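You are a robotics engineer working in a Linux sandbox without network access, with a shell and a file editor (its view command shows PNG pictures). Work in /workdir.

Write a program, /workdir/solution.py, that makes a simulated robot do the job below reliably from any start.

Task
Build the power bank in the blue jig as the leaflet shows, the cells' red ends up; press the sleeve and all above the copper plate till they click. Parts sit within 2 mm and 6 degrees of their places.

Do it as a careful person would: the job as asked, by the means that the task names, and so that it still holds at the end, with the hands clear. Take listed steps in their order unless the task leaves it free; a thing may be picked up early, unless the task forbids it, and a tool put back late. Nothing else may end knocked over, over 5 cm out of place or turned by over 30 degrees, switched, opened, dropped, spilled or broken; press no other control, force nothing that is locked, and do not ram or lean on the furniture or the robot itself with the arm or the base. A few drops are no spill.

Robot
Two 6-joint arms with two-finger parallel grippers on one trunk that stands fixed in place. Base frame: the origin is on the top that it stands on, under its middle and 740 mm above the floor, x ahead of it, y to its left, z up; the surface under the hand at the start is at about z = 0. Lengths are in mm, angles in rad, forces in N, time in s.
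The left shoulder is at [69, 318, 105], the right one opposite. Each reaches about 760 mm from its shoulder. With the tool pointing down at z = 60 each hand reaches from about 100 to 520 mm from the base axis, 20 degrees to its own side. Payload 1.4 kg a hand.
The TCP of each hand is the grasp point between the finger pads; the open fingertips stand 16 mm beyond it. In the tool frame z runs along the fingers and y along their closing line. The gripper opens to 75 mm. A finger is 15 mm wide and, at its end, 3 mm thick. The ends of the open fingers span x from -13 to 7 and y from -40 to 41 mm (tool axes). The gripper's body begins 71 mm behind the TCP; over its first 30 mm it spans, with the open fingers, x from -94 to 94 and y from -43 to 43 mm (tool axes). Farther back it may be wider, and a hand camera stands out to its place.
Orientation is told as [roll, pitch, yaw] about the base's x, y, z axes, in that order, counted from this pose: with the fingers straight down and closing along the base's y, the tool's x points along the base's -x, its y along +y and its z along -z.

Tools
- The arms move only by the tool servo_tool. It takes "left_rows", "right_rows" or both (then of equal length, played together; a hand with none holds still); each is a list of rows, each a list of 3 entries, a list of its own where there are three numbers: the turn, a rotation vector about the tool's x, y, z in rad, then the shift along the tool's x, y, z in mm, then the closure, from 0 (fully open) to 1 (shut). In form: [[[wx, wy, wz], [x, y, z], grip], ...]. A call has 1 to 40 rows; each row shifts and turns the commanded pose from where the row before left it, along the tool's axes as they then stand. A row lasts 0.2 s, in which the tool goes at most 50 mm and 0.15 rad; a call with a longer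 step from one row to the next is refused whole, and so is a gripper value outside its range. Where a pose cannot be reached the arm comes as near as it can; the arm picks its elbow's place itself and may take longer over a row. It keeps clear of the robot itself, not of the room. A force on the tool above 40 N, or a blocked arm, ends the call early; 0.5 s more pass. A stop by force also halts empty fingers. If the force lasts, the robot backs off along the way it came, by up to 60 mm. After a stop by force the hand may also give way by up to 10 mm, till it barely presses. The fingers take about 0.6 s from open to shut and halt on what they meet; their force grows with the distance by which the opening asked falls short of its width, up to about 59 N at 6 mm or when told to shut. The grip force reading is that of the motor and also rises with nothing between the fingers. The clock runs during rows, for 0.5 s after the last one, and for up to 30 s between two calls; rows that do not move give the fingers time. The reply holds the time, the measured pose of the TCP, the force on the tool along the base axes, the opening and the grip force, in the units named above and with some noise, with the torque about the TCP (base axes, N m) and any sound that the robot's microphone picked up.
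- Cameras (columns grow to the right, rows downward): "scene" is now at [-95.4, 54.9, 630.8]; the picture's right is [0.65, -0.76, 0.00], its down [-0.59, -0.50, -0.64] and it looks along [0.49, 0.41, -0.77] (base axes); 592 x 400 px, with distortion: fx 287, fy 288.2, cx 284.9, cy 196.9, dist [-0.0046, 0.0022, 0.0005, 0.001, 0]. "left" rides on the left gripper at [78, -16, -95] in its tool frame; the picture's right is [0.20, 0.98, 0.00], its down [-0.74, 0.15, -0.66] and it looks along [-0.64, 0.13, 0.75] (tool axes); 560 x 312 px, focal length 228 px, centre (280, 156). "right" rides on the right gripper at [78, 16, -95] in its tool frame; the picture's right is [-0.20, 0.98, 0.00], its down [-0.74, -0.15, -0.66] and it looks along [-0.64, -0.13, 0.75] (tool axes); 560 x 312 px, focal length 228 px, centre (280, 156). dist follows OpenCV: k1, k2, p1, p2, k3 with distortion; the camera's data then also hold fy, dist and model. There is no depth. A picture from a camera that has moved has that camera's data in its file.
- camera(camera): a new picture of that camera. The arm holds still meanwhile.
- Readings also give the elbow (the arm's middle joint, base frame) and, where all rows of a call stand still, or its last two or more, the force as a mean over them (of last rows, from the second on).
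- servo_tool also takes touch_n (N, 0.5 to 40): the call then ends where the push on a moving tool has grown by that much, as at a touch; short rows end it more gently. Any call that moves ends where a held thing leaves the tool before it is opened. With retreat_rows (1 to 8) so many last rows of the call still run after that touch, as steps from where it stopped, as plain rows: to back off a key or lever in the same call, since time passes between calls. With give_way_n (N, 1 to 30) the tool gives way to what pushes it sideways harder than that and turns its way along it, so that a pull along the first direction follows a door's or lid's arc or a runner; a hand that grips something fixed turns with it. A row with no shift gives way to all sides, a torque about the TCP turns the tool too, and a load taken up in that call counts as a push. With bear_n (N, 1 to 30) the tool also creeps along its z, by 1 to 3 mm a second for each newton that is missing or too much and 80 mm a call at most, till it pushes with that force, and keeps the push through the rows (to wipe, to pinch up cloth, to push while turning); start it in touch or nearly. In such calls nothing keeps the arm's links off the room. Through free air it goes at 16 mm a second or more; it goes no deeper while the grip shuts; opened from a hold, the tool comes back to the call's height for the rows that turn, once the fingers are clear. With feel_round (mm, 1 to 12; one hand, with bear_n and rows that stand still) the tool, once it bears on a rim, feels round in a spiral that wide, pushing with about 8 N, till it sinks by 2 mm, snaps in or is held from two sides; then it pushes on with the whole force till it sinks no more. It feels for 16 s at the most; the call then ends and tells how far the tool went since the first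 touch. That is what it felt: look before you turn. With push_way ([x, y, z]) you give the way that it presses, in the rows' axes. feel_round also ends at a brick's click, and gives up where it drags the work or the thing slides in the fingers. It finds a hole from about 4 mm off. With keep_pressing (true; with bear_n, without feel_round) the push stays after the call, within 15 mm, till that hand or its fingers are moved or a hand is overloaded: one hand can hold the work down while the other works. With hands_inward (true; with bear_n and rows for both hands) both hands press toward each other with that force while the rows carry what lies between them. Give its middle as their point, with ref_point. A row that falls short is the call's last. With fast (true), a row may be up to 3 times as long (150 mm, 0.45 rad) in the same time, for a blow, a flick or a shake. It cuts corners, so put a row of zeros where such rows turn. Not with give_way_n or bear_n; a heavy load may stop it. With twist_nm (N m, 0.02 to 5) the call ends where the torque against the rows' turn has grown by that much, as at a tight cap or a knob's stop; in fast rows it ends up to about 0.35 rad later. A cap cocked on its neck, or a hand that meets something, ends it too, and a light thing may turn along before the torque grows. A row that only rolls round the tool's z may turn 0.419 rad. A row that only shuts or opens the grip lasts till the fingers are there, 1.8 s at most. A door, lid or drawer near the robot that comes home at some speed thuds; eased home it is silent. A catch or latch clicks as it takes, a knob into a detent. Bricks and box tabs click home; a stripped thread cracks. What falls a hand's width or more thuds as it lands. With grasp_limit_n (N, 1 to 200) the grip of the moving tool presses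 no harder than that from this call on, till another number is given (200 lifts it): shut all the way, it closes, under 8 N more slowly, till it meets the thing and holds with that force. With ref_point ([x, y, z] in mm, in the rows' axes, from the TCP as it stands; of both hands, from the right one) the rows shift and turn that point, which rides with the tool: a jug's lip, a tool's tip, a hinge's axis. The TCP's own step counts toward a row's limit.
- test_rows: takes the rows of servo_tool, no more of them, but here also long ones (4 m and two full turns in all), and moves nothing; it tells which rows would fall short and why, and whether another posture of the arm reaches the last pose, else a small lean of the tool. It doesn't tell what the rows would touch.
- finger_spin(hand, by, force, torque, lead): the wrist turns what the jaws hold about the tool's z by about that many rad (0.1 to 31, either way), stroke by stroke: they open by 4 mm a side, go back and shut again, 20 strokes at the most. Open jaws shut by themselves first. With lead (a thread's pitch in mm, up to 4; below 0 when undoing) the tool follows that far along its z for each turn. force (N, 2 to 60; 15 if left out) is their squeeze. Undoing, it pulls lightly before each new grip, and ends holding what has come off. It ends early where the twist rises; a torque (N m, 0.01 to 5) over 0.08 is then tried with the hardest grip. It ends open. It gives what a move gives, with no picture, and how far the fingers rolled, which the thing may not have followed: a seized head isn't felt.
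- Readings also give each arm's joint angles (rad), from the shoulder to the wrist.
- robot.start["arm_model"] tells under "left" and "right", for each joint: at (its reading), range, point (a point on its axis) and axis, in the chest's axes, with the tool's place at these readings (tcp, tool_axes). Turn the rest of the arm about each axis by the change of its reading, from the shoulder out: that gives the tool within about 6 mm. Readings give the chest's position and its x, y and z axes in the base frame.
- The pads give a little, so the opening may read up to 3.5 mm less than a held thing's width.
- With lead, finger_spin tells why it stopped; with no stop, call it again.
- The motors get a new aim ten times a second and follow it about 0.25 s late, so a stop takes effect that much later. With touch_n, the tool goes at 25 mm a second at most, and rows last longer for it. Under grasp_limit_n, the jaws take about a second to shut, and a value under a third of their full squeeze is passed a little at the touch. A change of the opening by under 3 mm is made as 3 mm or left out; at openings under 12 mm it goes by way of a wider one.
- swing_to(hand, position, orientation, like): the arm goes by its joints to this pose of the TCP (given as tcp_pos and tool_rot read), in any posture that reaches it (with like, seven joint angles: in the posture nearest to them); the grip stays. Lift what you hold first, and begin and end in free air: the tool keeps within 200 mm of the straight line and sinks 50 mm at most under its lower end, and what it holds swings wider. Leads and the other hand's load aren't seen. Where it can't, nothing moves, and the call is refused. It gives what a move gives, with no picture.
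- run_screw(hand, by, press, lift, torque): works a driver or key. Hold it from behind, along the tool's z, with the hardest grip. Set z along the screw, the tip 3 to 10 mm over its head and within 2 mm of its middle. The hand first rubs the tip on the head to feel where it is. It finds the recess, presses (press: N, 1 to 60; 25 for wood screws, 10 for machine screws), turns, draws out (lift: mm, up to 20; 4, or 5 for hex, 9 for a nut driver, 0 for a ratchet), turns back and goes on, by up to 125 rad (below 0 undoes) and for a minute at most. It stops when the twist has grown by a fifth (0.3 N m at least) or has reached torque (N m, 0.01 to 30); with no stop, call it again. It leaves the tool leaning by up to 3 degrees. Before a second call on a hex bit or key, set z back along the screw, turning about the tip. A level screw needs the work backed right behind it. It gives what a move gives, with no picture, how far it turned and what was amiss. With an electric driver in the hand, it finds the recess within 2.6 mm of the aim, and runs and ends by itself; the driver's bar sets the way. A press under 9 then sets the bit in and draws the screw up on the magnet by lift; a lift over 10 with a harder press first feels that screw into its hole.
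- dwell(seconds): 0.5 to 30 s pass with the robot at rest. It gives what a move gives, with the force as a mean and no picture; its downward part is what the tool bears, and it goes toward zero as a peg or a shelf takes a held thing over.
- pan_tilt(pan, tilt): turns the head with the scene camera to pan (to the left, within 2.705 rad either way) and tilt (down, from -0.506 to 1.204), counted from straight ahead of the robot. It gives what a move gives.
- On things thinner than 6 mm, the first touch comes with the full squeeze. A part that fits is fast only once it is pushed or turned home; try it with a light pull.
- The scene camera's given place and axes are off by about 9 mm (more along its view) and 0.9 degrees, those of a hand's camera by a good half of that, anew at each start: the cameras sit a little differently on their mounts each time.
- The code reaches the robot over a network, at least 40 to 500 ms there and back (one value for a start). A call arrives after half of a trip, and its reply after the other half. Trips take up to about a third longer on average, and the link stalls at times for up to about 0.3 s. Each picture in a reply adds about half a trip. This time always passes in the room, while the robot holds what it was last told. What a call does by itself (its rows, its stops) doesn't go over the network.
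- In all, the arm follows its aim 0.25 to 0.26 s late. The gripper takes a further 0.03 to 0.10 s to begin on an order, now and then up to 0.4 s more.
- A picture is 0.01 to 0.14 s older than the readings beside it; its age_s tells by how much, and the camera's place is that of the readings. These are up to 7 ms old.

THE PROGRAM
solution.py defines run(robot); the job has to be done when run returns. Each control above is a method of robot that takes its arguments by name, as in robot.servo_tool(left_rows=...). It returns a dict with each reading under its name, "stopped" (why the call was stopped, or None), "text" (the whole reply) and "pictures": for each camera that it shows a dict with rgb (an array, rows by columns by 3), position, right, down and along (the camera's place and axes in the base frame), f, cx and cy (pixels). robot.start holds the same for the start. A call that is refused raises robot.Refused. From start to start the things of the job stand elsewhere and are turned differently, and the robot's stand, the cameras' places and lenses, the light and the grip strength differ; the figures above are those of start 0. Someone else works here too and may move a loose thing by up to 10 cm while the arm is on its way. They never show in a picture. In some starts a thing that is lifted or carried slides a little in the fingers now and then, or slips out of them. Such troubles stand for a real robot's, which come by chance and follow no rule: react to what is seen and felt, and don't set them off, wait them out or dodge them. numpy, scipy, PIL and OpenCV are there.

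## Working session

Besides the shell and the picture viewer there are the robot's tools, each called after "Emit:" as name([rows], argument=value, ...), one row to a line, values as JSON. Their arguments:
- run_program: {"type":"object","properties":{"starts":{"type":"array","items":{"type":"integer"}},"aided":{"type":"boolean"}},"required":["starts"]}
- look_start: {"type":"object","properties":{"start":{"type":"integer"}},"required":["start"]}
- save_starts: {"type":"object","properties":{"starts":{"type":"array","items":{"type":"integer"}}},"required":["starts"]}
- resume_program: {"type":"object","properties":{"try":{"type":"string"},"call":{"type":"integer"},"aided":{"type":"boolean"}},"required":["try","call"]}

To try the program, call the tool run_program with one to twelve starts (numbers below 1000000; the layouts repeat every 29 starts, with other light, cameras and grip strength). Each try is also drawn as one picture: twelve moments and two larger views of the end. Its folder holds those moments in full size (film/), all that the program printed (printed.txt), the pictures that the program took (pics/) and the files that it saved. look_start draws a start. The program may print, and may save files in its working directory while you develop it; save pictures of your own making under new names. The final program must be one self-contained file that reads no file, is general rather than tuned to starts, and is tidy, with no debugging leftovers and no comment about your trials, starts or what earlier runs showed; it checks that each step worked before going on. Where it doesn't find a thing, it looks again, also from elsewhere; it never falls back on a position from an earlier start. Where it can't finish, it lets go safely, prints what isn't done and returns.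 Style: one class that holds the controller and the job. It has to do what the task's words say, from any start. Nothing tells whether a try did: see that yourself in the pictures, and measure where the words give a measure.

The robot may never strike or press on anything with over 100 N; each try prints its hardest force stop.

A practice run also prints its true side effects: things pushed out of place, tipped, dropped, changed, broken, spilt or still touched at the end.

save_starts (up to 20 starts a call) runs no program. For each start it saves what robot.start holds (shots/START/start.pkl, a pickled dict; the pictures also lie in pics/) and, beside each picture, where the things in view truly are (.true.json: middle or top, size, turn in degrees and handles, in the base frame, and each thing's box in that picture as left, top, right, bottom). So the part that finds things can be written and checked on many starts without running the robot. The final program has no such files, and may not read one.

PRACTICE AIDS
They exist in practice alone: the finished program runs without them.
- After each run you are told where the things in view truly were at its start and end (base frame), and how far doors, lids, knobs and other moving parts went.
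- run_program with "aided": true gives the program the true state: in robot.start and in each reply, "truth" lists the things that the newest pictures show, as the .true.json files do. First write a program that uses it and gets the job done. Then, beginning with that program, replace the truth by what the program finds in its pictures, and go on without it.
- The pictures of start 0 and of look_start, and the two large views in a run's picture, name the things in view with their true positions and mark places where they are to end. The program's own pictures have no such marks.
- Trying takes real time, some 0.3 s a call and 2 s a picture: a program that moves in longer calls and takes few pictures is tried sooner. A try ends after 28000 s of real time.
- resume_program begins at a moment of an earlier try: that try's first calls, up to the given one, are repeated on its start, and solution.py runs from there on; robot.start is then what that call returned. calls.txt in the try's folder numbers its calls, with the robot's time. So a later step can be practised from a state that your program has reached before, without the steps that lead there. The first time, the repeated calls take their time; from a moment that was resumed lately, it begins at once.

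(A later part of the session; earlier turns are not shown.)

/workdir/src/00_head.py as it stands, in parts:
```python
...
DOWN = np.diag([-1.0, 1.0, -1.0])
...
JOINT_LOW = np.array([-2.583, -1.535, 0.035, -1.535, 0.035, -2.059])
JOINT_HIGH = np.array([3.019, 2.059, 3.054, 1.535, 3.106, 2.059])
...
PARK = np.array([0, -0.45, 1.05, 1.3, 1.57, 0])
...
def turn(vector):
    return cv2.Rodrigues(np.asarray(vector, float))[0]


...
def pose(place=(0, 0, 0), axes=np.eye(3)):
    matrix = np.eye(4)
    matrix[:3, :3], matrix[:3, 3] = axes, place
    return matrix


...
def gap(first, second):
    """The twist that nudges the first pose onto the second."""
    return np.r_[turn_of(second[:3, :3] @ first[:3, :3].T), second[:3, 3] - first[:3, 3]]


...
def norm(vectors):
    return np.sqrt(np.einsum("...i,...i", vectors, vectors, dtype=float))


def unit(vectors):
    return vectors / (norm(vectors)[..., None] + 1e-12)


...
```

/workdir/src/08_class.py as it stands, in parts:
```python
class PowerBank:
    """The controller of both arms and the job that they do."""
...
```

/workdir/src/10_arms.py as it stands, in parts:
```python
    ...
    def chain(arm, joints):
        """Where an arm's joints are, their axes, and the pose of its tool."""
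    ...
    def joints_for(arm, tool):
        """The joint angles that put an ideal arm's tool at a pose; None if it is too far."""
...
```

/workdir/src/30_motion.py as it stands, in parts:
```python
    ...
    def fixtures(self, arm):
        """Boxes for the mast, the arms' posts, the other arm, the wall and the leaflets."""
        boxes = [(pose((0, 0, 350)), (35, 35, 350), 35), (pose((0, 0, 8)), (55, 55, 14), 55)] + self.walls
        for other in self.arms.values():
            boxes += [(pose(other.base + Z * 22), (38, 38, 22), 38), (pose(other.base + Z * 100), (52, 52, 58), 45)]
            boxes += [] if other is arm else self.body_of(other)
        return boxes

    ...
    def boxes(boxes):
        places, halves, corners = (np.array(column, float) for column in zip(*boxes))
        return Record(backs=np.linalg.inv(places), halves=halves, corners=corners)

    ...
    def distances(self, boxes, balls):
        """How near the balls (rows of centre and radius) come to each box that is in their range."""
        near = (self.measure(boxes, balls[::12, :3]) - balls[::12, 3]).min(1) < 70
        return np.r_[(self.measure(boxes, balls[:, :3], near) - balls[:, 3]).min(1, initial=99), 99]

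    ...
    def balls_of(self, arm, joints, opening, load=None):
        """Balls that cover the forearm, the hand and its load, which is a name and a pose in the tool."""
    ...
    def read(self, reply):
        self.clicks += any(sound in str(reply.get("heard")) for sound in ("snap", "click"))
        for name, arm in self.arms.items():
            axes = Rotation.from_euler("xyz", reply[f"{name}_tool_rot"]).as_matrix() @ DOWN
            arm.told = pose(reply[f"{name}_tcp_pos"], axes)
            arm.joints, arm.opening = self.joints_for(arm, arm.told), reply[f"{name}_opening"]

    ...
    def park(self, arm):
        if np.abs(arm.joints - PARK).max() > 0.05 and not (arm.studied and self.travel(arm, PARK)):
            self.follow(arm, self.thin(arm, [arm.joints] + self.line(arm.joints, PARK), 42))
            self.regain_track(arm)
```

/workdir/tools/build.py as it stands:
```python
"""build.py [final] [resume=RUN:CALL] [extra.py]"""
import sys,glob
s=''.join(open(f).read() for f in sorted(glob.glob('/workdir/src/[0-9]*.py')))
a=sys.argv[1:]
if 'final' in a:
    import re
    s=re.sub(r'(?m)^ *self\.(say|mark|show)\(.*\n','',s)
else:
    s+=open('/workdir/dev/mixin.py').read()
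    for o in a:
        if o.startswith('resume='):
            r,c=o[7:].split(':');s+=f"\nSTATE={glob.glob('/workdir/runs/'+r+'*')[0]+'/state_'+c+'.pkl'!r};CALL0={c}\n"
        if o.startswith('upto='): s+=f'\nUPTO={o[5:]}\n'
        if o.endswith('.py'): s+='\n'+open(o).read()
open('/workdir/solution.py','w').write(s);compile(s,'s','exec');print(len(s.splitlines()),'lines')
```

Emit:
run_program(starts=[33,35,40,42,46,47,48,55,61], aided=true)

```text
start 33: the program ran to its end; ended at 730 s after 376 calls; force stops 0; side effects: none; picture: runs/024_start33/film.png
truly, at the start (base frame, mm): bottom cap middle [366.0, 184.0, 5.0], turned -91.0 degrees; spring plate middle [284.0, 25.0, 18.0], turned -90.0 degrees; cell frame middle [423.0, 524.0, 38.0], turned -81.0 degrees; round cell middle [287.0, 575.0, 33.0], turned 54.0 degrees; round cell middle [208.0, 187.0, 33.0], turned 108.0 degrees; round cell middle [490.0, 296.0, 33.0], turned 80.0 degrees; round cell middle [183.0, 296.0, 33.0], turned -56.0 degrees; round cell middle [131.0, 446.0, 33.0], turned -75.0 degrees; round cell middle [111.0, 147.0, 33.0], turned -24.0 degrees; round cell middle [4.0, 146.0, 9.0], turned 132.0 degrees; copper contact plate middle [362.0, 25.0, 21.0], turned -90.0 degrees; outer sleeve middle [450.0, 390.0, 33.0], turned 66.0 degrees; charging board middle [440.0, 25.0, 21.0], turned -90.0 degrees; charge indicator middle [316.0, 275.0, 6.0], turned 163.0 degrees; torch module middle [494.0, 145.0, 6.0], turned 167.0 degrees; button cap middle [151.0, -36.0, 5.0], turned 178.0 degrees
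truly, at the end (base frame, mm): round cell middle [4.0, 146.0, 9.0], turned 132.0 degrees
Not done: cell

start 35: the program ran to its end; ended at 1487 s after 676 calls; force stops 0; side effects: none; picture: runs/024_start35/film.png
truly, at the start (base frame, mm): bottom cap middle [353.0, 195.0, 5.0], turned -77.0 degrees; spring plate middle [184.0, 11.0, 18.0], turned -89.0 degrees; cell frame middle [279.0, 565.0, 38.0], turned -8.0 degrees; round cell middle [198.0, 182.0, 33.0], turned -170.0 degrees; round cell middle [429.0, 444.0, 33.0], turned 137.0 degrees; round cell middle [167.0, 416.0, 33.0], turned 107.0 degrees; round cell middle [101.0, 506.0, 33.0], turned -72.0 degrees; round cell middle [141.0, 181.0, 33.0], turned -84.0 degrees; round cell middle [339.0, 492.0, 33.0], turned -64.0 degrees; round cell middle [331.0, 415.0, 33.0], turned -159.0 degrees; round cell middle [381.0, 463.0, 33.0], turned -54.0 degrees; copper contact plate middle [262.0, 13.0, 21.0], turned -89.0 degrees; outer sleeve middle [415.0, 335.0, 33.0], turned -160.0 degrees; charging board middle [340.0, 14.0, 21.0], turned -89.0 degrees; charge indicator middle [347.0, 198.0, 9.0], turned 19.0 degrees; torch module middle [145.0, 321.0, 6.0], turned -62.0 degrees
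truly, at the end (base frame, mm): bottom cap middle [260.0, 210.0, 17.0], turned -90.0 degrees; round cell middle [248.0, 242.0, 52.0], turned -11.0 degrees; copper contact plate middle [259.0, 210.0, 90.0], turned -91.0 degrees; outer sleeve middle [260.0, 210.0, 52.0], turned 90.0 degrees; charging board middle [259.0, 210.0, 97.0], turned -91.0 degrees; button cap middle [249.0, 199.0, 101.0], turned 38.0 degrees; top cap middle [451.0, 186.0, 13.0], turned -82.0 degrees; port cover middle [341.0, -81.0, 20.0], turned -89.0 degrees
Not done: torch

start 40: the program ran to its end; ended at 1134 s after 658 calls; force stops 0; side effects: none; picture: runs/024_start40/film.png
truly, at the start (base frame, mm): bottom cap middle [281.0, 6.0, 5.0], turned -91.0 degrees; spring plate middle [231.0, -173.0, 18.0], turned -92.0 degrees; cell frame middle [308.0, 293.0, 38.0], turned -89.0 degrees; round cell middle [472.0, 250.0, 33.0], turned 80.0 degrees; round cell middle [318.0, 94.0, 33.0], turned 111.0 degrees; round cell middle [95.0, 8.0, 33.0], turned -47.0 degrees; round cell middle [124.0, 70.0, 33.0], turned 70.0 degrees; round cell middle [209.0, 365.0, 33.0], turned -18.0 degrees; round cell middle [115.0, -40.0, 33.0], turned -118.0 degrees; round cell middle [298.0, 150.0, 33.0], turned -54.0 degrees; round cell middle [66.0, 61.0, 33.0], turned -138.0 degrees; copper contact plate middle [308.0, -176.0, 21.0], turned -92.0 degrees; outer sleeve middle [405.0, 154.0, 33.0], turned -86.0 degrees; charging board middle [386.0, -180.0, 21.0], turned -92.0 degrees; charge indicator middle [141.0, -121.0, 6.0], turned 106.0 degrees; torch module middle [229.0, -82.0, 6.0], turned 10.0 degrees
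truly, at the end (base frame, mm): copper contact plate middle [210.0, 10.0, 90.0], turned -91.0 degrees; outer sleeve middle [210.0, 10.0, 52.0], turned -90.0 degrees; charging board middle [210.0, 10.0, 97.0], turned -91.0 degrees; charge indicator middle [210.0, 35.0, 100.0], turned 90.0 degrees; torch module middle [218.0, 4.0, 100.0], turned 82.0 degrees; button cap middle [200.0, -1.0, 101.0], turned 44.0 degrees; top cap middle [210.0, 10.0, 94.0], turned -90.0 degrees

start 42: the program ran to its end; ended at 1307 s after 672 calls; force stops 0; side effects: none; picture: runs/024_start42/film.png
truly, at the start (base frame, mm): bottom cap middle [379.0, -17.0, 5.0], turned -95.0 degrees; spring plate middle [239.0, -205.0, 18.0], turned -86.0 degrees; cell frame middle [404.0, 127.0, 38.0], turned -77.0 degrees; round cell middle [385.0, 225.0, 33.0], turned 141.0 degrees; round cell middle [124.0, -130.0, 33.0], turned 81.0 degrees; round cell middle [368.0, 291.0, 33.0], turned 114.0 degrees; round cell middle [183.0, -70.0, 33.0], turned -127.0 degrees; round cell middle [455.0, 266.0, 33.0], turned 153.0 degrees; round cell middle [337.0, 253.0, 33.0], turned -103.0 degrees; round cell middle [310.0, 12.0, 33.0], turned -164.0 degrees; round cell middle [207.0, 322.0, 33.0], turned 105.0 degrees; copper contact plate middle [317.0, -199.0, 21.0], turned -86.0 degrees; outer sleeve middle [106.0, -19.0, 33.0], turned -71.0 degrees; charging board middle [394.0, -193.0, 21.0], turned -86.0 degrees; charge indicator middle [479.0, -179.0, 6.0], turned 152.0 degrees; torch module middle [351.0, -293.0, 14.0], turned -1.0 degrees
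truly, at the end (base frame, mm): bottom cap middle [260.0, -40.0, 17.0], turned -90.0 degrees; round cell middle [250.0, -8.0, 52.0], turned -13.0 degrees; copper contact plate middle [260.0, -40.0, 90.0], turned -91.0 degrees; outer sleeve middle [260.0, -40.0, 52.0], turned -90.0 degrees; charging board middle [260.0, -40.0, 97.0], turned -91.0 degrees; button cap middle [249.0, -51.0, 101.0], turned 108.0 degrees; top cap middle [260.0, -40.0, 94.0], turned -90.0 degrees; port cover middle [260.0, -71.0, 107.0], turned -90.0 degrees

start 46: the program ran to its end; ended at 1747 s after 988 calls; force stops 0; side effects: none; picture: runs/024_start46/film.png
truly, at the start (base frame, mm): bottom cap middle [372.0, 4.0, 5.0], turned -83.0 degrees; spring plate middle [312.0, -140.0, 18.0], turned -89.0 degrees; cell frame middle [361.0, 152.0, 38.0], turned -88.0 degrees; round cell middle [76.0, 137.0, 33.0], turned -141.0 degrees; round cell middle [443.0, -49.0, 33.0], turned 107.0 degrees; round cell middle [485.0, 10.0, 33.0], turned -121.0 degrees; round cell middle [358.0, 275.0, 33.0], turned -157.0 degrees; round cell middle [205.0, 128.0, 33.0], turned 133.0 degrees; round cell middle [443.0, 8.0, 33.0], turned 171.0 degrees; round cell middle [132.0, 180.0, 33.0], turned -178.0 degrees; round cell middle [177.0, 289.0, 33.0], turned -21.0 degrees; copper contact plate middle [390.0, -138.0, 21.0], turned -89.0 degrees; outer sleeve middle [447.0, 155.0, 33.0], turned -79.0 degrees; charging board middle [468.0, -136.0, 21.0], turned -89.0 degrees; charge indicator middle [372.0, -255.0, 14.0], turned -104.0 degrees; torch module middle [124.0, -187.0, 6.0], turned 156.0 degrees
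truly, at the end (base frame, mm): bottom cap middle [260.0, 10.0, 17.0], turned -90.0 degrees; round cell middle [250.0, -1.0, 52.0], turned -147.0 degrees; round cell middle [250.0, 43.0, 52.0], turned -166.0 degrees; round cell middle [250.0, 21.0, 52.0], turned 160.0 degrees; round cell middle [250.0, -22.0, 52.0], turned 7.0 degrees; copper contact plate middle [261.0, 10.0, 90.0], turned -90.0 degrees; outer sleeve middle [260.0, 10.0, 52.0], turned -90.0 degrees; charging board middle [261.0, 10.0, 97.0], turned -90.0 degrees; torch module middle [112.0, -177.0, 6.0], turned 158.0 degrees; button cap middle [251.0, -1.0, 101.0], turned -35.0 degrees; top cap middle [141.0, 48.0, 13.0], turned 6.0 degrees
Not done: torch

start 47: the program ran to its end; ended at 1358 s after 820 calls; force stops 0; side effects: none; picture: runs/024_start47/film.png
truly, at the start (base frame, mm): bottom cap middle [336.0, -91.0, 5.0], turned -89.0 degrees; spring plate middle [296.0, -224.0, 18.0], turned -111.0 degrees; cell frame middle [419.0, 53.0, 38.0], turned 18.0 degrees; round cell middle [167.0, -100.0, 33.0], turned -27.0 degrees; round cell middle [171.0, -13.0, 33.0], turned 179.0 degrees; round cell middle [164.0, 158.0, 33.0], turned -164.0 degrees; round cell middle [488.0, 185.0, 33.0], turned -63.0 degrees; round cell middle [473.0, 127.0, 33.0], turned 126.0 degrees; round cell middle [131.0, 22.0, 33.0], turned -139.0 degrees; round cell middle [343.0, 119.0, 33.0], turned 31.0 degrees; round cell middle [114.0, -102.0, 33.0], turned -105.0 degrees; copper contact plate middle [369.0, -252.0, 21.0], turned -111.0 degrees; outer sleeve middle [404.0, 175.0, 33.0], turned 90.0 degrees; charging board middle [442.0, -280.0, 21.0], turned -111.0 degrees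; charge indicator middle [233.0, -280.0, 11.0], turned 78.0 degrees; torch module middle [139.0, -152.0, 6.0], turned 113.0 degrees
truly, at the end (base frame, mm): bottom cap middle [260.0, -90.0, 17.0], turned -90.0 degrees; cell frame middle [261.0, -90.0, 54.0], turned 90.0 degrees; round cell middle [271.0, -57.0, 52.0], turned -50.0 degrees; round cell middle [250.0, -57.0, 52.0], turned 97.0 degrees; round cell middle [250.0, -79.0, 52.0], turned -169.0 degrees; copper contact plate middle [261.0, -89.0, 90.0], turned -90.0 degrees; outer sleeve middle [260.0, -90.0, 52.0], turned 90.0 degrees; charging board middle [261.0, -89.0, 97.0], turned -90.0 degrees; charge indicator middle [233.0, -280.0, 11.0], turned 78.0 degrees; torch module middle [139.0, -152.0, 6.0], turned 113.0 degrees; button cap middle [124.0, -78.0, 7.0], turned -75.0 degrees
Not done: button

start 48: the program ran to its end; ended at 1144 s after 639 calls; force stops 0; side effects: none; picture: runs/024_start48/film.png
truly, at the start (base frame, mm): bottom cap middle [357.0, 129.0, 5.0], turned 113.0 degrees; spring plate middle [269.0, -41.0, 18.0], turned -90.0 degrees; cell frame middle [452.0, 223.0, 38.0], turned -81.0 degrees; round cell middle [76.0, 91.0, 33.0], turned 98.0 degrees; round cell middle [194.0, 32.0, 33.0], turned -21.0 degrees; round cell middle [210.0, 464.0, 33.0], turned 8.0 degrees; round cell middle [205.0, 124.0, 33.0], turned 86.0 degrees; round cell middle [468.0, 302.0, 33.0], turned 148.0 degrees; round cell middle [122.0, 12.0, 33.0], turned 49.0 degrees; round cell middle [67.0, 454.0, 9.0], turned -4.0 degrees; round cell middle [380.0, 282.0, 33.0], turned 27.0 degrees; copper contact plate middle [347.0, -41.0, 21.0], turned -90.0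 degrees; outer sleeve middle [438.0, 430.0, 33.0], turned 115.0 degrees; charging board middle [425.0, -40.0, 21.0], turned -90.0 degrees; charge indicator middle [347.0, 36.0, 6.0], turned 114.0 degrees; torch module middle [396.0, -178.0, 6.0], turned 1.0 degrees
truly, at the end (base frame, mm): bottom cap middle [260.0, 110.0, 17.0], turned 90.0 degrees; round cell middle [250.0, 121.0, 52.0], turned 124.0 degrees; round cell middle [250.0, 142.0, 52.0], turned 33.0 degrees; round cell middle [250.0, 99.0, 52.0], turned 82.0 degrees; round cell middle [250.0, 78.0, 52.0], turned 123.0 degrees; copper contact plate middle [259.0, 110.0, 90.0], turned -90.0 degrees; outer sleeve middle [260.0, 110.0, 52.0], turned 90.0 degrees; charging board middle [259.0, 110.0, 97.0], turned -90.0 degrees; torch module middle [150.0, 94.0, 6.0], turned 89.0 degrees; button cap middle [249.0, 99.0, 101.0], turned -52.0 degrees; top cap middle [471.0, 109.0, 13.0], turned -86.0 degrees; cell holder middle [260.0, 295.0, 10.0], turned -90.0 degrees
Not done: torch

start 55: the program ran to its end; ended at 842 s after 417 calls; force stops 0; side effects: none; picture: runs/024_start55/film.png
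truly, at the start (base frame, mm): bottom cap middle [345.0, -125.0, 5.0], turned 96.0 degrees; spring plate middle [230.0, -288.0, 18.0], turned -90.0 degrees; cell frame middle [370.0, 126.0, 38.0], turned -13.0 degrees; round cell middle [210.0, -134.0, 33.0], turned 81.0 degrees; round cell middle [123.0, -83.0, 33.0], turned 164.0 degrees; round cell middle [404.0, 255.0, 33.0], turned -177.0 degrees; round cell middle [164.0, 64.0, 33.0], turned 45.0 degrees; round cell middle [125.0, 200.0, 33.0], turned 45.0 degrees; round cell middle [367.0, 208.0, 33.0], turned 129.0 degrees; round cell middle [210.0, -79.0, 33.0], turned 162.0 degrees; round cell middle [104.0, -152.0, 33.0], turned 134.0 degrees; copper contact plate middle [308.0, -287.0, 21.0], turned -90.0 degrees; outer sleeve middle [460.0, 75.0, 33.0], turned -90.0 degrees; charging board middle [386.0, -286.0, 21.0], turned -90.0 degrees; charge indicator middle [357.0, -45.0, 6.0], turned 90.0 degrees; button cap middle [166.0, -166.0, 5.0], turned 72.0 degrees
truly, at the end (base frame, mm): bottom cap middle [260.0, -90.0, 17.0], turned 90.0 degrees; cell frame middle [261.0, -91.0, 54.0], turned -90.0 degrees; round cell middle [250.0, -58.0, 52.0], turned 22.0 degrees; round cell middle [271.0, -80.0, 52.0], turned -162.0 degrees; round cell middle [250.0, -123.0, 52.0], turned 110.0 degrees; round cell middle [272.0, -101.0, 52.0], turned 39.0 degrees; round cell middle [272.0, -123.0, 52.0], turned 11.0 degrees; round cell middle [250.0, -101.0, 52.0], turned 95.0 degrees; round cell middle [271.0, -58.0, 52.0], turned 150.0 degrees; round cell middle [250.0, -80.0, 52.0], turned 173.0 degrees; copper contact plate middle [262.0, -91.0, 90.0], turned 90.0 degrees; outer sleeve middle [260.0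, -90.0, 52.0], turned -90.0 degrees; charging board middle [262.0, -91.0, 97.0], turned -90.0 degrees; charge indicator middle [357.0, -45.0, 6.0], turned 90.0 degrees; button cap middle [290.0, -226.0, 5.0], turned 75.0 degrees; top cap middle [436.0, -97.0, 13.0], turned 94.0 degrees
Not done: button

start 61: the program ran to its end; ended at 410 s after 190 calls; force stops 0; side effects: none; picture: runs/024_start61/film.png
truly, at the start (base frame, mm): bottom cap middle [304.0, -60.0, 5.0], turned -90.0 degrees; spring plate middle [191.0, -189.0, 18.0], turned -88.0 degrees; cell frame middle [-9.0, 150.0, 38.0], turned 40.0 degrees; round cell middle [97.0, -4.0, 33.0], turned -177.0 degrees; round cell middle [314.0, 45.0, 33.0], turned -66.0 degrees; round cell middle [106.0, 68.0, 33.0], turned -163.0 degrees; round cell middle [126.0, 154.0, 33.0], turned 96.0 degrees; round cell middle [376.0, 43.0, 33.0], turned -68.0 degrees; round cell middle [144.0, -51.0, 33.0], turned -164.0 degrees; round cell middle [325.0, 253.0, 33.0], turned -21.0 degrees; round cell middle [349.0, 326.0, 33.0], turned 39.0 degrees; copper contact plate middle [269.0, -187.0, 21.0], turned -88.0 degrees; outer sleeve middle [338.0, 142.0, 33.0], turned 134.0 degrees; charging board middle [347.0, -185.0, 21.0], turned -88.0 degrees; charge indicator middle [75.0, -132.0, 6.0], turned -60.0 degrees; torch module middle [298.0, -346.0, 6.0], turned 93.0 degrees
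truly, at the end (base frame, mm): bottom cap middle [210.0, -40.0, 17.0], turned -90.0 degrees; spring plate middle [210.0, -40.0, 17.0], turned -90.0 degrees; round cell middle [97.0, -4.0, 33.0], turned -177.0 degrees; round cell middle [314.0, 45.0, 33.0], turned -66.0 degrees; round cell middle [144.0, -51.0, 33.0], turned -164.0 degrees; copper contact plate middle [269.0, -187.0, 21.0], turned -88.0 degrees; charging board middle [347.0, -185.0, 21.0], turned -88.0 degrees; charge indicator middle [75.0, -132.0, 6.0], turned -60.0 degrees; button cap middle [504.0, -329.0, 5.0], turned 150.0 degrees; top cap middle [418.0, -42.0, 13.0], turned -96.0 degrees; circuit parts rest middle [270.0, -222.0, 8.0], turned -88.0 degrees
Not done: cell frame
```

```bash
cd /workdir; sort -k3 -n /tmp/mem2.log | tail -1; python tools/sum.py 024
```

```text
Mem:            3984        2917         777          13         521        1067
024_start33 surveyed@113: ex40 | bottom cap@135: Pc r c0.49 | spring plate@164: Pp rrrrr c0.35 | cell frame@186: Pf r c0.64 | cell@204: Pl c0.61 | cell@223: Pl r c0.58 | cell@241: Pl c0.64 | cell@260: Pl r c0.56 | cell@278: Pl c0.6 | cell@296: Pl c0.56 | cell@315: Pl c0.65 | end@376: SHIFT(cell) STOP#319 NOWAY MISSED SHIFT(cell) STOP#325 NOWAY MISSED SHIFT(cell) STOP#331 NOWAY MISSED SHIFT(cell) STOP#337 NOWAY MISSED SHIFT(cell) STOP#343 NOWAY MISSED SHIFT(cell) STOP#349 NOWAY MISSED SHIFT(cell) STOP#355 NOWAY MISSED SHIFT(cell) STOP#361 NOWAY MISSED SHIFT(cell) STOP#367 NOWAY MISSED SHIFT(cell) STOP#373 NOWAY MISSED STOP#375 | cpu 83 wall 1064 rss 357 
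024_start35 surveyed@108: ex36 | bottom cap@263: SHIFT(indi) GONE MISSED Pc BLOCKED MISSED SHIFT(indi) MISSED SHIFT(indi) MISSED SHIFT(indi) SHIFT(indi) SHIFT(indi) SHIFT(indi) Pc r c0.52 | spring plate@289: Pp rrrrr c0.38 | cell frame@312: Pf r c0.71 | cell@331: Pl r c0.61 | cell@350: Pl r c0.65 | cell@372: Pl r c0.68 | cell@391: Pl r c0.57 | cell@412: Pl r c0.58 | cell@433: Pl c0.62 | cell@453: Pl c0.67 | cell@472: Pl r c0.57 | sleeve@500: Pl rrrrrppp snap p c0.42 | copper plate@536: Pp rr AGAIN rrrr AGAIN r c0.67 | board@564: Pl rrrrrpp snap p c0.6 | button@618: SHIFT(butt) Pl rrrrr snap p c0.74 | end@676: Pl STOP#620 STOP#621 STOP#622 STOP#623 STOP#624 NOWAY MISSED Pl STOP#627 STOP#628 STOP#629 STOP#630 STOP#631 NOWAY MISSED Pl STOP#634 STOP#635 STOP#636 STOP#637 STOP#638 NOWAY MISSED Pl STOP#641 STOP#642 STOP#643 STOP#644 STOP#645 NOWAY MISSED Pl STOP#648 STOP#649 STOP#650 STOP#651 STOP#652 NOWAY MISSED Pl STOP#655 STOP#656 STOP#657 STOP#658 STOP#659 NOWAY MISSED Pl STOP#662 STOP#663 STOP#664 STOP#665 STOP#666 NOWAY MISSED Pl STOP#669 STOP#670 STOP#671 STOP#672 STOP#673 NOWAY MISSED SHIFT(torc-none) | cpu 115 wall 1853 rss 364 
024_start40 surveyed@67: ex16 | bottom cap@89: SHIFT(torc-none) Pc r c0.62 | spring plate@116: Pp rrrrr c0.66 | cell frame@139: Pf c0.8 | cell@157: Pl c0.69 | cell@177: Pl c0.7 | cell@195: Pl c0.69 | cell@213: Pl c0.69 | cell@232: Pl r c0.71 | cell@250: Pl c0.7 | cell@268: Pl c0.61 | cell@286: Pl c0.66 | sleeve@313: Pl rrrrrpp snap p c0.41 | copper plate@333: Pp r c0.73 | board@360: Pr rrrrrpp snap p c0.66 | button@481: SHIFT(butt) SHIFT(butt) SLID ABANDON STOP#421 THUD#423 ex2 SHIFT(butt) Pr rrrrrp snap p c0.88 | torch@561: ex1 SHIFT(torc) RIVAL MISSED SHIFT(torc) RIVAL MISSED SHIFT(torc) RIVAL MISSED SHIFT(torc) RIVAL MISSED SHIFT(torc) SLID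 Pr rrrrrp snap p c0.74 | indicator@592: Pr rrrrrp snap p c0.42 | top cap@621: Pc rrrrrpp snap p c0.8 | port cover@657: Pc rr c0.95 p snap p c0.94 | end@658:  | cpu 97 wall 1735 rss 315 
024_start42 surveyed@79: STOP#53 ex21 | bottom cap@126: SHIFT(butt) Pc r c0.51 | spring plate@148: Pp r c0.55 | cell frame@172: Pf r c0.79 | cell@195: Pr r c0.64 | cell@214: Pr r c0.61 | cell@233: Pr r c0.72 | cell@252: Pl c0.66 | cell@273: Pl r c0.64 | cell@294: Pl c0.68 | cell@313: Pl c0.63 | cell@332: Pl r c0.59 | sleeve@370: Pl rpppppppp AGAIN rppp snap p c0.47 | copper plate@389: Pp c0.66 | board@435: Pr rrrrrpppppppp AGAIN rrrrrpp snap p c0.62 | button@549: SHIFT(butt) MISSED ex2 SHIFT(butt) SHIFT(butt) Pr GONE MISSED ex2 Pr MISSED Pr GONE MISSED ex1 Pr p snap p c0.75 | torch@580: Pr rrrrrp snap p c0.71 | indicator@611: Pr rrrrrp snap p c0.45 | top cap@639: Pc rrrrrpp snap p c0.74 | port cover@671: Pc r c0.94 p snap p c0.93 | end@672:  | cpu 99 wall 1851 rss 352 
024_start46 surveyed@53: ex11 | bottom cap@89: Pc r AGAIN rrrr c0.56 | spring plate@153: Pp rrrrr AGAIN rrrrr AGAIN rrr AGAIN rrrrr c0.57 | cell frame@187: Pf GONE MISSED ex2 Pf r c0.7 | cell@205: Pl c0.58 | cell@224: Pl r c0.56 | cell@247: Pr r c0.48 | cell@269: Pr r c0.49 | cell@288: Pr r c0.56 | cell@307: Pl c0.66 | cell@325: Pl c0.59 | cell@343: Pl c0.65 | sleeve@374: Pl rrrrrppp snap p c0.43 | copper plate@397: Pp c0.69 | board@426: Pr rrrrrp snap p c0.61 | button@531: SHIFT(butt) SHIFT(butt) MISSED ex1 Pr RIVAL MISSED SHIFT(butt) Pr rrrrrpppppppp AGAIN rrrrrp snap p c0.74 | end@988: Pl STOP#541 STOP#544 pppppppp AGAIN pppppppp AGAIN pppppppp AGAIN Pl STOP#606 MISSED Pl STOP#621 pppppppp AGAIN pppppppp AGAIN pppppppp AGAIN STOP#674 Pl STOP#687 pppppppp AGAIN pppppppp AGAIN pppppppp AGAIN SLID STOP#743 Pl BLOCKED MISSED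 Pl STOP#763 pppppppp AGAIN pppppppp AGAIN pppppppp AGAIN STOP#819 Pl STOP#832 STOP#834 MISSED Pl STOP#846 pppppppp AGAIN pppppppp AGAIN pppppppp AGAIN STOP#902 Pl STOP#914 STOP#915 MISSED Pl STOP#925 rrrrrpppppppp AGAIN pppppppp AGAIN pppppppp AGAIN STOP#983 | cpu 102 wall 2580 rss 261 
024_start47 surveyed@45: ex7 | bottom cap@67: Pc r c0.59 | spring plate@92: Pp rrrr c0.56 | cell frame@115: Pf r c0.8 | cell@134: Pr r c0.67 | cell@152: Pr c0.62 | cell@171: Pr r c0.66 | cell@190: Pr r c0.57 | cell@209: Pr r c0.58 | cell@229: Pr r c0.6 | cell@250: Pl c0.49 | cell@271: ex1 Pl r c0.49 | sleeve@301: Pl rrrrrppp snap p c0.34 | copper plate@321: Pp c0.7 | board@348: Pr rrrrrpp snap p c0.67 | end@820: SHIFT(butt) GONE MISSED ex7 SHIFT(butt) Pr MISSED ex6 Pr rpppppppp AGAIN rpppppppp AGAIN rpppppppp AGAIN Pr pppppppp AGAIN pppppppp AGAIN rrpppppppp AGAIN Pr rrpppppppp AGAIN rpppppppp AGAIN rpppppppp AGAIN Pr pppppppp AGAIN pppppppp AGAIN pppppppp AGAIN Pr pppppppp AGAIN rpppppppp AGAIN pppppppp AGAIN Pr rpppppppp AGAIN rpppppppp AGAIN rpppppppp AGAIN Pr MISSED | cpu 85 wall 2153 rss 260 
024_start48 surveyed@75: ex21 | bottom cap@96: Pc c0.57 | spring plate@120: Pp r c0.38 | cell frame@144: Pf r c0.75 | cell@163: Pl r c0.61 | cell@182: Pl c0.65 | cell@200: Pl c0.69 | cell@218: Pl c0.65 | cell@237: Pl r c0.63 | cell@256: Pl r c0.7 | cell@275: Pl r c0.7 | cell@316: SHIFT(cell) Pl r c0.6 | sleeve@344: Pl rrrrrppp snap p c0.42 | copper plate@363: Pp r c0.7 | board@399: Pl MISSED Pr rrrrrpp snap p c0.64 | button@465: SHIFT(butt) STOP#419 Pl MISSED ex3 Pl rrrrrp snap p c0.81 | end@639: SHIFT(torc) SHIFT(torc) MISSED ex5 SHIFT(torc) SHIFT(torc) SHIFT(torc) SHIFT(torc) SHIFT(torc) RIVAL MISSED SHIFT(torc) MISSED ex4 SHIFT(torc) MISSED SHIFT(torc) | cpu 116 wall 1604 rss 352 
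024_start55 surveyed@70: ex18 | bottom cap@92: Pc r c0.66 | spring plate@118: Pp rrrrr c0.48 | cell frame@141: Pf c0.6 | cell@160: Pr c0.7 | cell@180: Pr c0.69 | cell@199: Pr r c0.66 | cell@218: Pr r c0.6 | cell@239: Pr r c0.68 | cell@261: Pl rr c0.53 | cell@281: Pr r c0.8 | cell@301: Pl r c0.51 | sleeve@331: Pl rrrrrppp snap p c0.34 | copper plate@352: Pp r c0.71 | board@380: Pr rrrrrpp snap p c0.72 | end@417: ex1 SHIFT(butt) STOP#388 MISSED SHIFT(butt) MISSED SHIFT(butt) GONE MISSED ex2 SHIFT(butt-none) | cpu 76 wall 1333 rss 329 
024_start61 surveyed@116: ex40 | bottom cap@142: Pc rrrrr c0.53 | spring plate@165: Pp r c0.7 | end@190: Pf NOWAY MISSED Pf NOWAY MISSED Pf NOWAY MISSED Pf NOWAY MISSED Pf NOWAY MISSED Pf STOP#178 NOWAY MISSED Pf NOWAY MISSED Pf NOWAY MISSED Pf NOWAY MISSED Pf NOWAY MISSED STOP#188 STOP#189 | cpu 67 wall 588 rss 357 
```

```bash
cd /workdir && for s in 33 35 40 42 46 48 55 61; do echo == $s; grep -E "out of reach|force|blocked" runs/024_start$s/log.txt | cut -c1-420 | head -3; done
```

```text
== 33
   #319 l n=13 {} pos [-18.4, 111.4, 110.8] F [1.0, 3.0, -0.4] op 29.8  {'left hand out of reach, approached as far as the arm can': "row 10 (row 10: the arm would meet the robot's body; short by 2.0 mm and 0.122 rad)"}
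   #325 l n=13 {} pos [-19.6, 110.7, 111.3] F [0.1, 1.0, -0.1] op 29.8  {'left hand out of reach, approached as far as the arm can': "row 10 (row 10: the arm would meet the robot's body; short by 2.0 mm and 0.122 rad)"}
   #331 l n=13 {} pos [-17.2, 109.8, 111.4] F [-0.9, 1.4, -1.5] op 29.8  {'left hand out of reach, approached as far as the arm can': "row 10 (row 10: the arm would meet the robot's body; short by 3.0 mm and 0.122 rad)"}
== 35
   #620 l n=12 {} pos [148.9, 336.7, 115.6] F [1.0, -0.2, 0.8] op 30.5  {'left hand out of reach, approached as far as the arm can': "row 12 (row 12: the arm would meet the robot's body; short by 9.0 mm and 0.07 rad)"}
   #621 l n=25 {} pos [148.9, 336.1, 117.0] F [3.5, 3.1, 0.3] op 30.5  {'left hand out of reach, approached as far as the arm can': "row 3 (row 3: the arm would meet the robot's body; short by 3.0 mm and 0.087 rad)"}
   #622 l n=7 {} pos [148.8, 336.1, 116.9] F [0.3, 0.3, -0.7] op 30.5  {'left hand out of reach, approached as far as the arm can': "row 1 (row 1: the arm would meet the robot's body; short by 4.0 mm and 0.105 rad)"}
== 40
   #421 r n=18 {'touch_n': 8} pos [311.6, -3.9, 103.0] F [1.3, -0.1, 0.2] op 8.5 stopped in row 2 (right hand): the force on the tool changed by as much as was asked; the commanded pose now lies on the row's line, as far along as the tool got 
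== 42
   #53 l n=40 {} pos [46.0, 194.6, 109.5] F [-4.1, -0.5, 0.9] op 75.1  {'left hand out of reach, approached as far as the arm can': "row 1 (row 1: the arm would meet the robot's body; short by 8.0 mm and 0.017 rad)"}
== 46
   #541 l n=5 {} pos [129.3, -195.7, 29.9] F [0.8, -0.9, -0.1] op 30.4  {'left hand out of reach, approached as far as the arm can': "row 3 (row 3: the arm would meet the robot's body; short by 8.0 mm and 0.017 rad)"}
   #544 l n=2 {} pos [127.6, -194.6, 30.5] F [-0.3, 1.7, -1.7] op 30.4  {'left hand out of reach, approached as far as the arm can': "row 1 (row 1: the arm would meet the robot's body; short by 4.0 mm and 0.0 rad)"}
   #606 l n=5 {} pos [123.3, -188.9, 29.9] F [1.0, -4.8, 0.7] op 24.3  {'left hand out of reach, approached as far as the arm can': "row 1 (row 1: the arm would meet the robot's body; short by 5.0 mm and 0.0 rad)"}
== 48
   #419 r n=1 {} pos [122.5, 139.2, 63.7] F [0.6, -0.2, 0.2] op 25.7 stopped in row 1 (right hand): the arm was blocked; the commanded pose is now the measured one 
== 55
   #388 r n=6 {} pos [156.3, -155.9, 66.0] F [2.3, -3.0, 1.0] op 26.9  {'right hand out of reach, approached as far as the arm can': "row 5 (row 5: the arm would meet the robot's body; short by 13.0 mm and 0.0 rad)"}
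== 61
   #178 l n=38 {} pos [57.5, 191.0, 446.0] F [5.0, 1.3, 0.6] op 62.3 stopped in row 19 (left hand): the arm was blocked (forearm on something outside); the commanded pose is now the measured one {'the left forearm leant on something, up to 18 N': ''}
   #188 l n=40 {} pos [52.2, 199.9, 444.2] F [-2.4, -1.1, -2.3] op 62.3  {'left hand out of reach, approached as far as the arm can': 'row 1 (row 1: joint 4 at its end (1 is at the shoulder); short by 21.0 mm and 0.105 rad)'}
   #189 l n=40 {} pos [51.9, 199.6, 443.8] F [-1.5, 0.3, 0.9] op 62.3  {'left hand out of reach, approached as far as the arm can': 'row 1 (row 1: joint 4 at its end (1 is at the shoulder); short by 29.0 mm and 0.14 rad)'}
```

```bash
cd /workdir && grep -l test_rows runs/*/calls.txt | head; grep -h test_rows runs/*/calls.txt | head -3 | cut -c1-300; ls dev; grep -n "test_rows" dev/*.py | head
```

```text
runs/015_start31/calls.txt
207 376.5 s test_rows
213 398.2 s test_rows
219 419.6 s test_rows
ba11.pkl
base0.py
e1.py
e2.py
e3.py
eba11.pkl
eba11b.pkl
exp_motion.py
mask_left.png
mask_right.png
mixin.py
sfm11.pkl
sfm12.pkl
sfm16.pkl
vis.py
x_small.py
dev/e1.py:21:        r=self.robot.test_rows(**{arm.name+'_rows':[[[0,0,0],[0,0,-20],1]]});say(r['text'][:400])
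```

View /workdir/runs/024_start61/film.png

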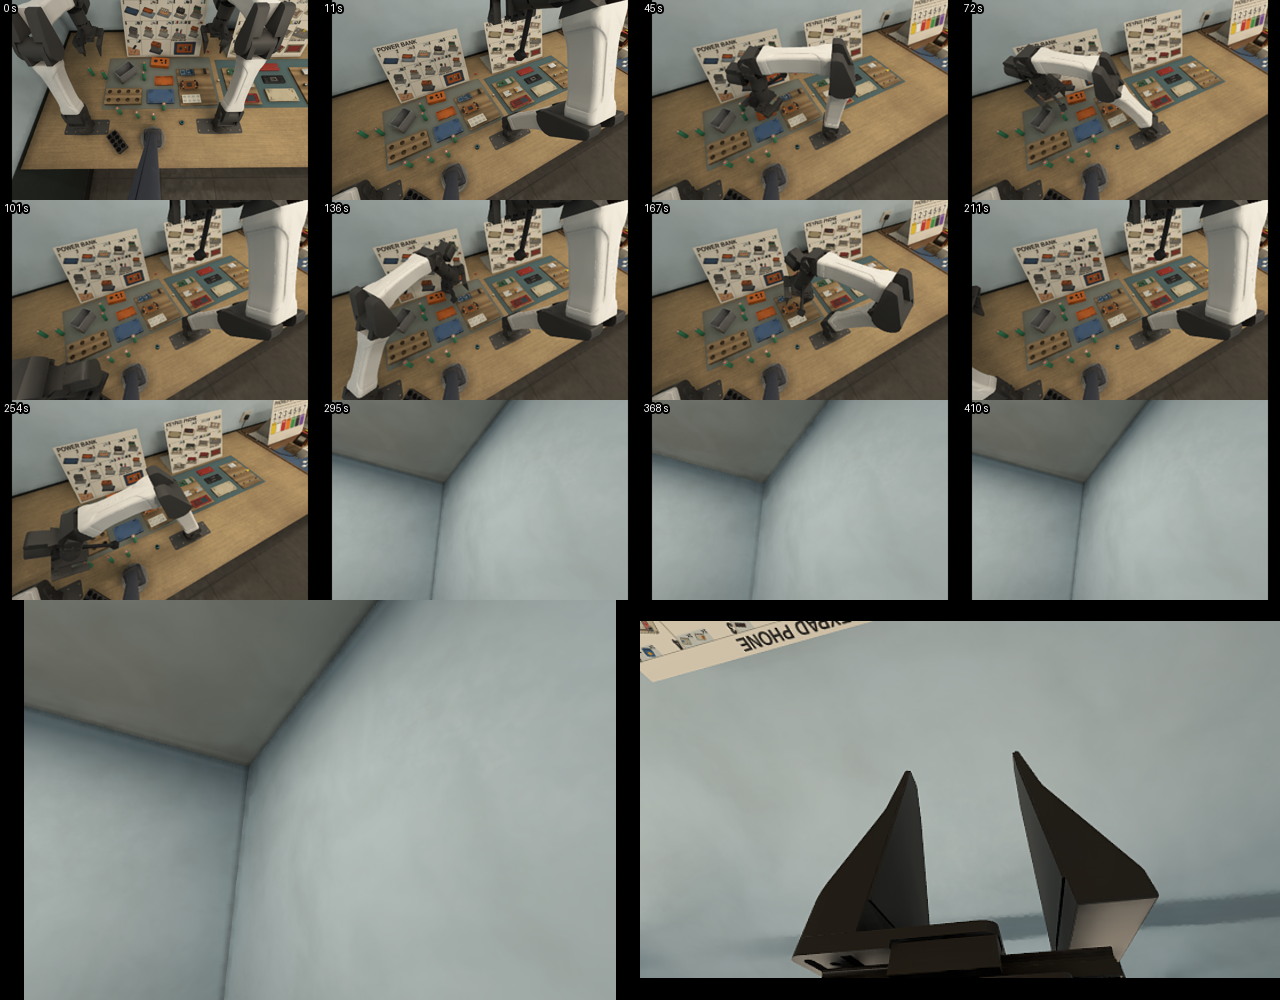

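```bash
cd /workdir && cat > dev/x_probe.py <<'E'
def _build(self):
    rng = np.random.default_rng(int(abs(self.robot.start['left_tcp_pos'][0]*977+self.robot.start['right_tcp_pos'][1]*131+self.robot.start['left_force'][0]*1e4)))
    for arm in self.arms.values(): self.park(arm)
    out = []
    t0 = time.time()
    while time.time() - t0 < SECS:
        arm = self.arms[rng.choice(['left', 'right'])]
        p = rng.uniform((-70, -430, 5), (230, 430, 170))
        ax = turn(unit(np.r_[rng.normal(size=2), 0]) * rng.uniform(0, 0.75) * rng.uniform(0.3, 1)) @ turn(Z * rng.uniform(-np.pi, np.pi)) @ DOWN
        q = self.joints_for(arm, pose(p, ax))
        if q is None or (q < JOINT_LOW + .03).any() or (q > JOINT_HIGH - .03).any(): continue
        fix = self.boxes([b for b in self.fixtures(arm)])
        if self.distances(fix, self.balls_of(arm, q, 30)).min() > 25 and rng.random() > 0.05: continue
        # free start: same heading, further out and higher
        ok = False
        for k in range(30):
            q0 = np.clip(q + rng.normal(0, 0.25, 6) * (1, 1, 1, 1, 0.5, 0.5), JOINT_LOW + .05, JOINT_HIGH - .05)
            b = self.balls_of(arm, q0, 30)
            if self.distances(fix, b).min() > 45 and b[:, 2].min() > 20 and norm(self.chain(arm, q0)[0][4][:2] - arm.base[:2]) > 130: ok = True; break
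        if not ok: continue
        hi = np.r_[q0[0], -0.0, 1.1, 1.2, q0[4:]]
        path = list(np.linspace(PARK, hi, 8)[1:]) + list(np.linspace(hi, q0, 6)[1:]) + list(np.linspace(q0, q, 29)[1:])
        rows = []; o = arm.order
        for j in path:
            spin, shift = gap(o, self.chain(arm, j)[2]).reshape(2, 3) @ o[:3, :3]
            rows.append([spin.round(4).tolist(), shift.round(1).tolist(), 0.6]); o = o @ pose(rows[-1][1], turn(rows[-1][0]))
        try: r = self.robot.r.test_rows(**{arm.name + '_rows': rows})
        except self.robot.Refused as e: print(str(e)[:100]); continue
        out.append((arm.name, np.array(path), r['text']))
        if len(out) <= SHOW: print(r['text'][:900])
    pickle.dump(out, open('probe.pkl', 'wb')); print(len(out))
PowerBank.build = _build
SECS = 12; SHOW = 6
E
python tools/build.py dev/x_probe.py
```

```text
2201 lines
```

Emit:
run_program(starts=[61], aided=true)

```text
start 61: the program ran to its end; ended at 9 s after 20 calls; force stops 0; side effects: none; picture: runs/025_start61/film.png
truly, at the start (base frame, mm): bottom cap middle [304.0, -60.0, 5.0], turned -90.0 degrees; spring plate middle [191.0, -189.0, 18.0], turned -88.0 degrees; cell frame middle [-9.0, 150.0, 38.0], turned 40.0 degrees; round cell middle [97.0, -4.0, 33.0], turned -177.0 degrees; round cell middle [314.0, 45.0, 33.0], turned -66.0 degrees; round cell middle [106.0, 68.0, 33.0], turned -163.0 degrees; round cell middle [126.0, 154.0, 33.0], turned 96.0 degrees; round cell middle [376.0, 43.0, 33.0], turned -68.0 degrees; round cell middle [144.0, -51.0, 33.0], turned -164.0 degrees; round cell middle [325.0, 253.0, 33.0], turned -21.0 degrees; round cell middle [349.0, 326.0, 33.0], turned 39.0 degrees; copper contact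 plate middle [269.0, -187.0, 21.0], turned -88.0 degrees; outer sleeve middle [338.0, 142.0, 33.0], turned 134.0 degrees; charging board middle [347.0, -185.0, 21.0], turned -88.0 degrees; charge indicator middle [75.0, -132.0, 6.0], turned -60.0 degrees; torch module middle [298.0, -346.0, 6.0], turned 93.0 degrees
truly, at the end (base frame, mm): bottom cap middle [304.0, -60.0, 5.0], turned -90.0 degrees; spring plate middle [191.0, -189.0, 18.0], turned -88.0 degrees; cell frame middle [-9.0, 150.0, 38.0], turned 40.0 degrees; round cell middle [97.0, -4.0, 33.0], turned -177.0 degrees; round cell middle [314.0, 45.0, 33.0], turned -66.0 degrees; round cell middle [106.0, 68.0, 33.0], turned -163.0 degrees; round cell middle [126.0, 154.0, 33.0], turned 96.0 degrees; round cell middle [376.0, 43.0, 33.0], turned -68.0 degrees; round cell middle [144.0, -51.0, 33.0], turned -164.0 degrees; round cell middle [325.0, 253.0, 33.0], turned -21.0 degrees; round cell middle [349.0, 326.0, 33.0], turned 39.0 degrees; copper contact plate middle [269.0, -187.0, 21.0], turned -88.0 degrees; outer sleeve middle [338.0, 142.0, 33.0], turned 134.0 degrees; charging board middle [347.0, -185.0, 21.0], turned -88.0 degrees; charge indicator middle [75.0, -132.0, 6.0], turned -60.0 degrees; torch module middle [298.0, -346.0, 6.0], turned 93.0 degrees
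every row is in reach
right hand would fall short: row 38, 39, 40 (row 38: the arm would meet the robot's body; short by 3.0 mm and 0.017 rad; no clear posture reaches the last pose from here)
right hand would fall short: row 7, 8, 9, 10, 11, 12, 13, 14, 15, 16, 17, 18, 19, 20, 21, 22, 23, 24, 25, 26, 27, 28, 29, 30, 31, 32, 33, 34, 35, 36, 37, 38, 39, 40 (row 7: the arm would meet the robot's body; short by 78.0 mm and 0.332 rad; no clear posture reaches the last pose from here)
every row is in reach
left hand would fall short: row 6, 7, 8, 9, 10, 11, 12, 13, 14, 15, 16, 17, 18, 19, 20, 21, 22, 23, 24, 25, 26, 27, 28, 29, 30, 31, 32, 33, 34, 35, 36, 37, 38, 39, 40 (row 6: the arm would meet the robot's body; short by 9.0 mm and 0.017 rad; no clear posture reaches the last pose from here)
left hand would fall short: row 6, 7, 8, 9, 10, 11, 12, 13, 14, 15, 16, 17, 18, 19, 20, 21, 22, 23, 24, 25, 26, 27, 28, 29, 30, 31, 32, 33, 34, 35, 36, 37, 38, 39, 40 (row 6: the arm would meet the robot's body; short by 94.0 mm and 0.279 rad; no clear posture reaches the last pose from here)
16
```

```bash
cd /workdir && python - <<'E'
p='dev/x_probe.py';s=open(p).read()
s=s.replace("        rows = []; o = arm.order","        if min(self.distances(fix, self.balls_of(arm, j, 30)).min() for j in path[2:12]) < 25: continue\n        rows = []; o = arm.order")
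s=s.replace("hi = np.r_[q0[0], -0.0, 1.1, 1.2, q0[4:]]","hi = np.r_[q0[0] * rng.uniform(0.5, 1), rng.uniform(-0.4, 0.4), rng.uniform(0.6, 1.1), 1.2, q0[4:]]")
s=s.replace("SECS = 12; SHOW = 6","SECS = 400; SHOW = 0").replace("> 25 and rng.random() > 0.05","> 15 and rng.random() > 0.08")
open(p,'w').write(s)
E
python tools/build.py dev/x_probe.py
```

```text
2202 lines
```

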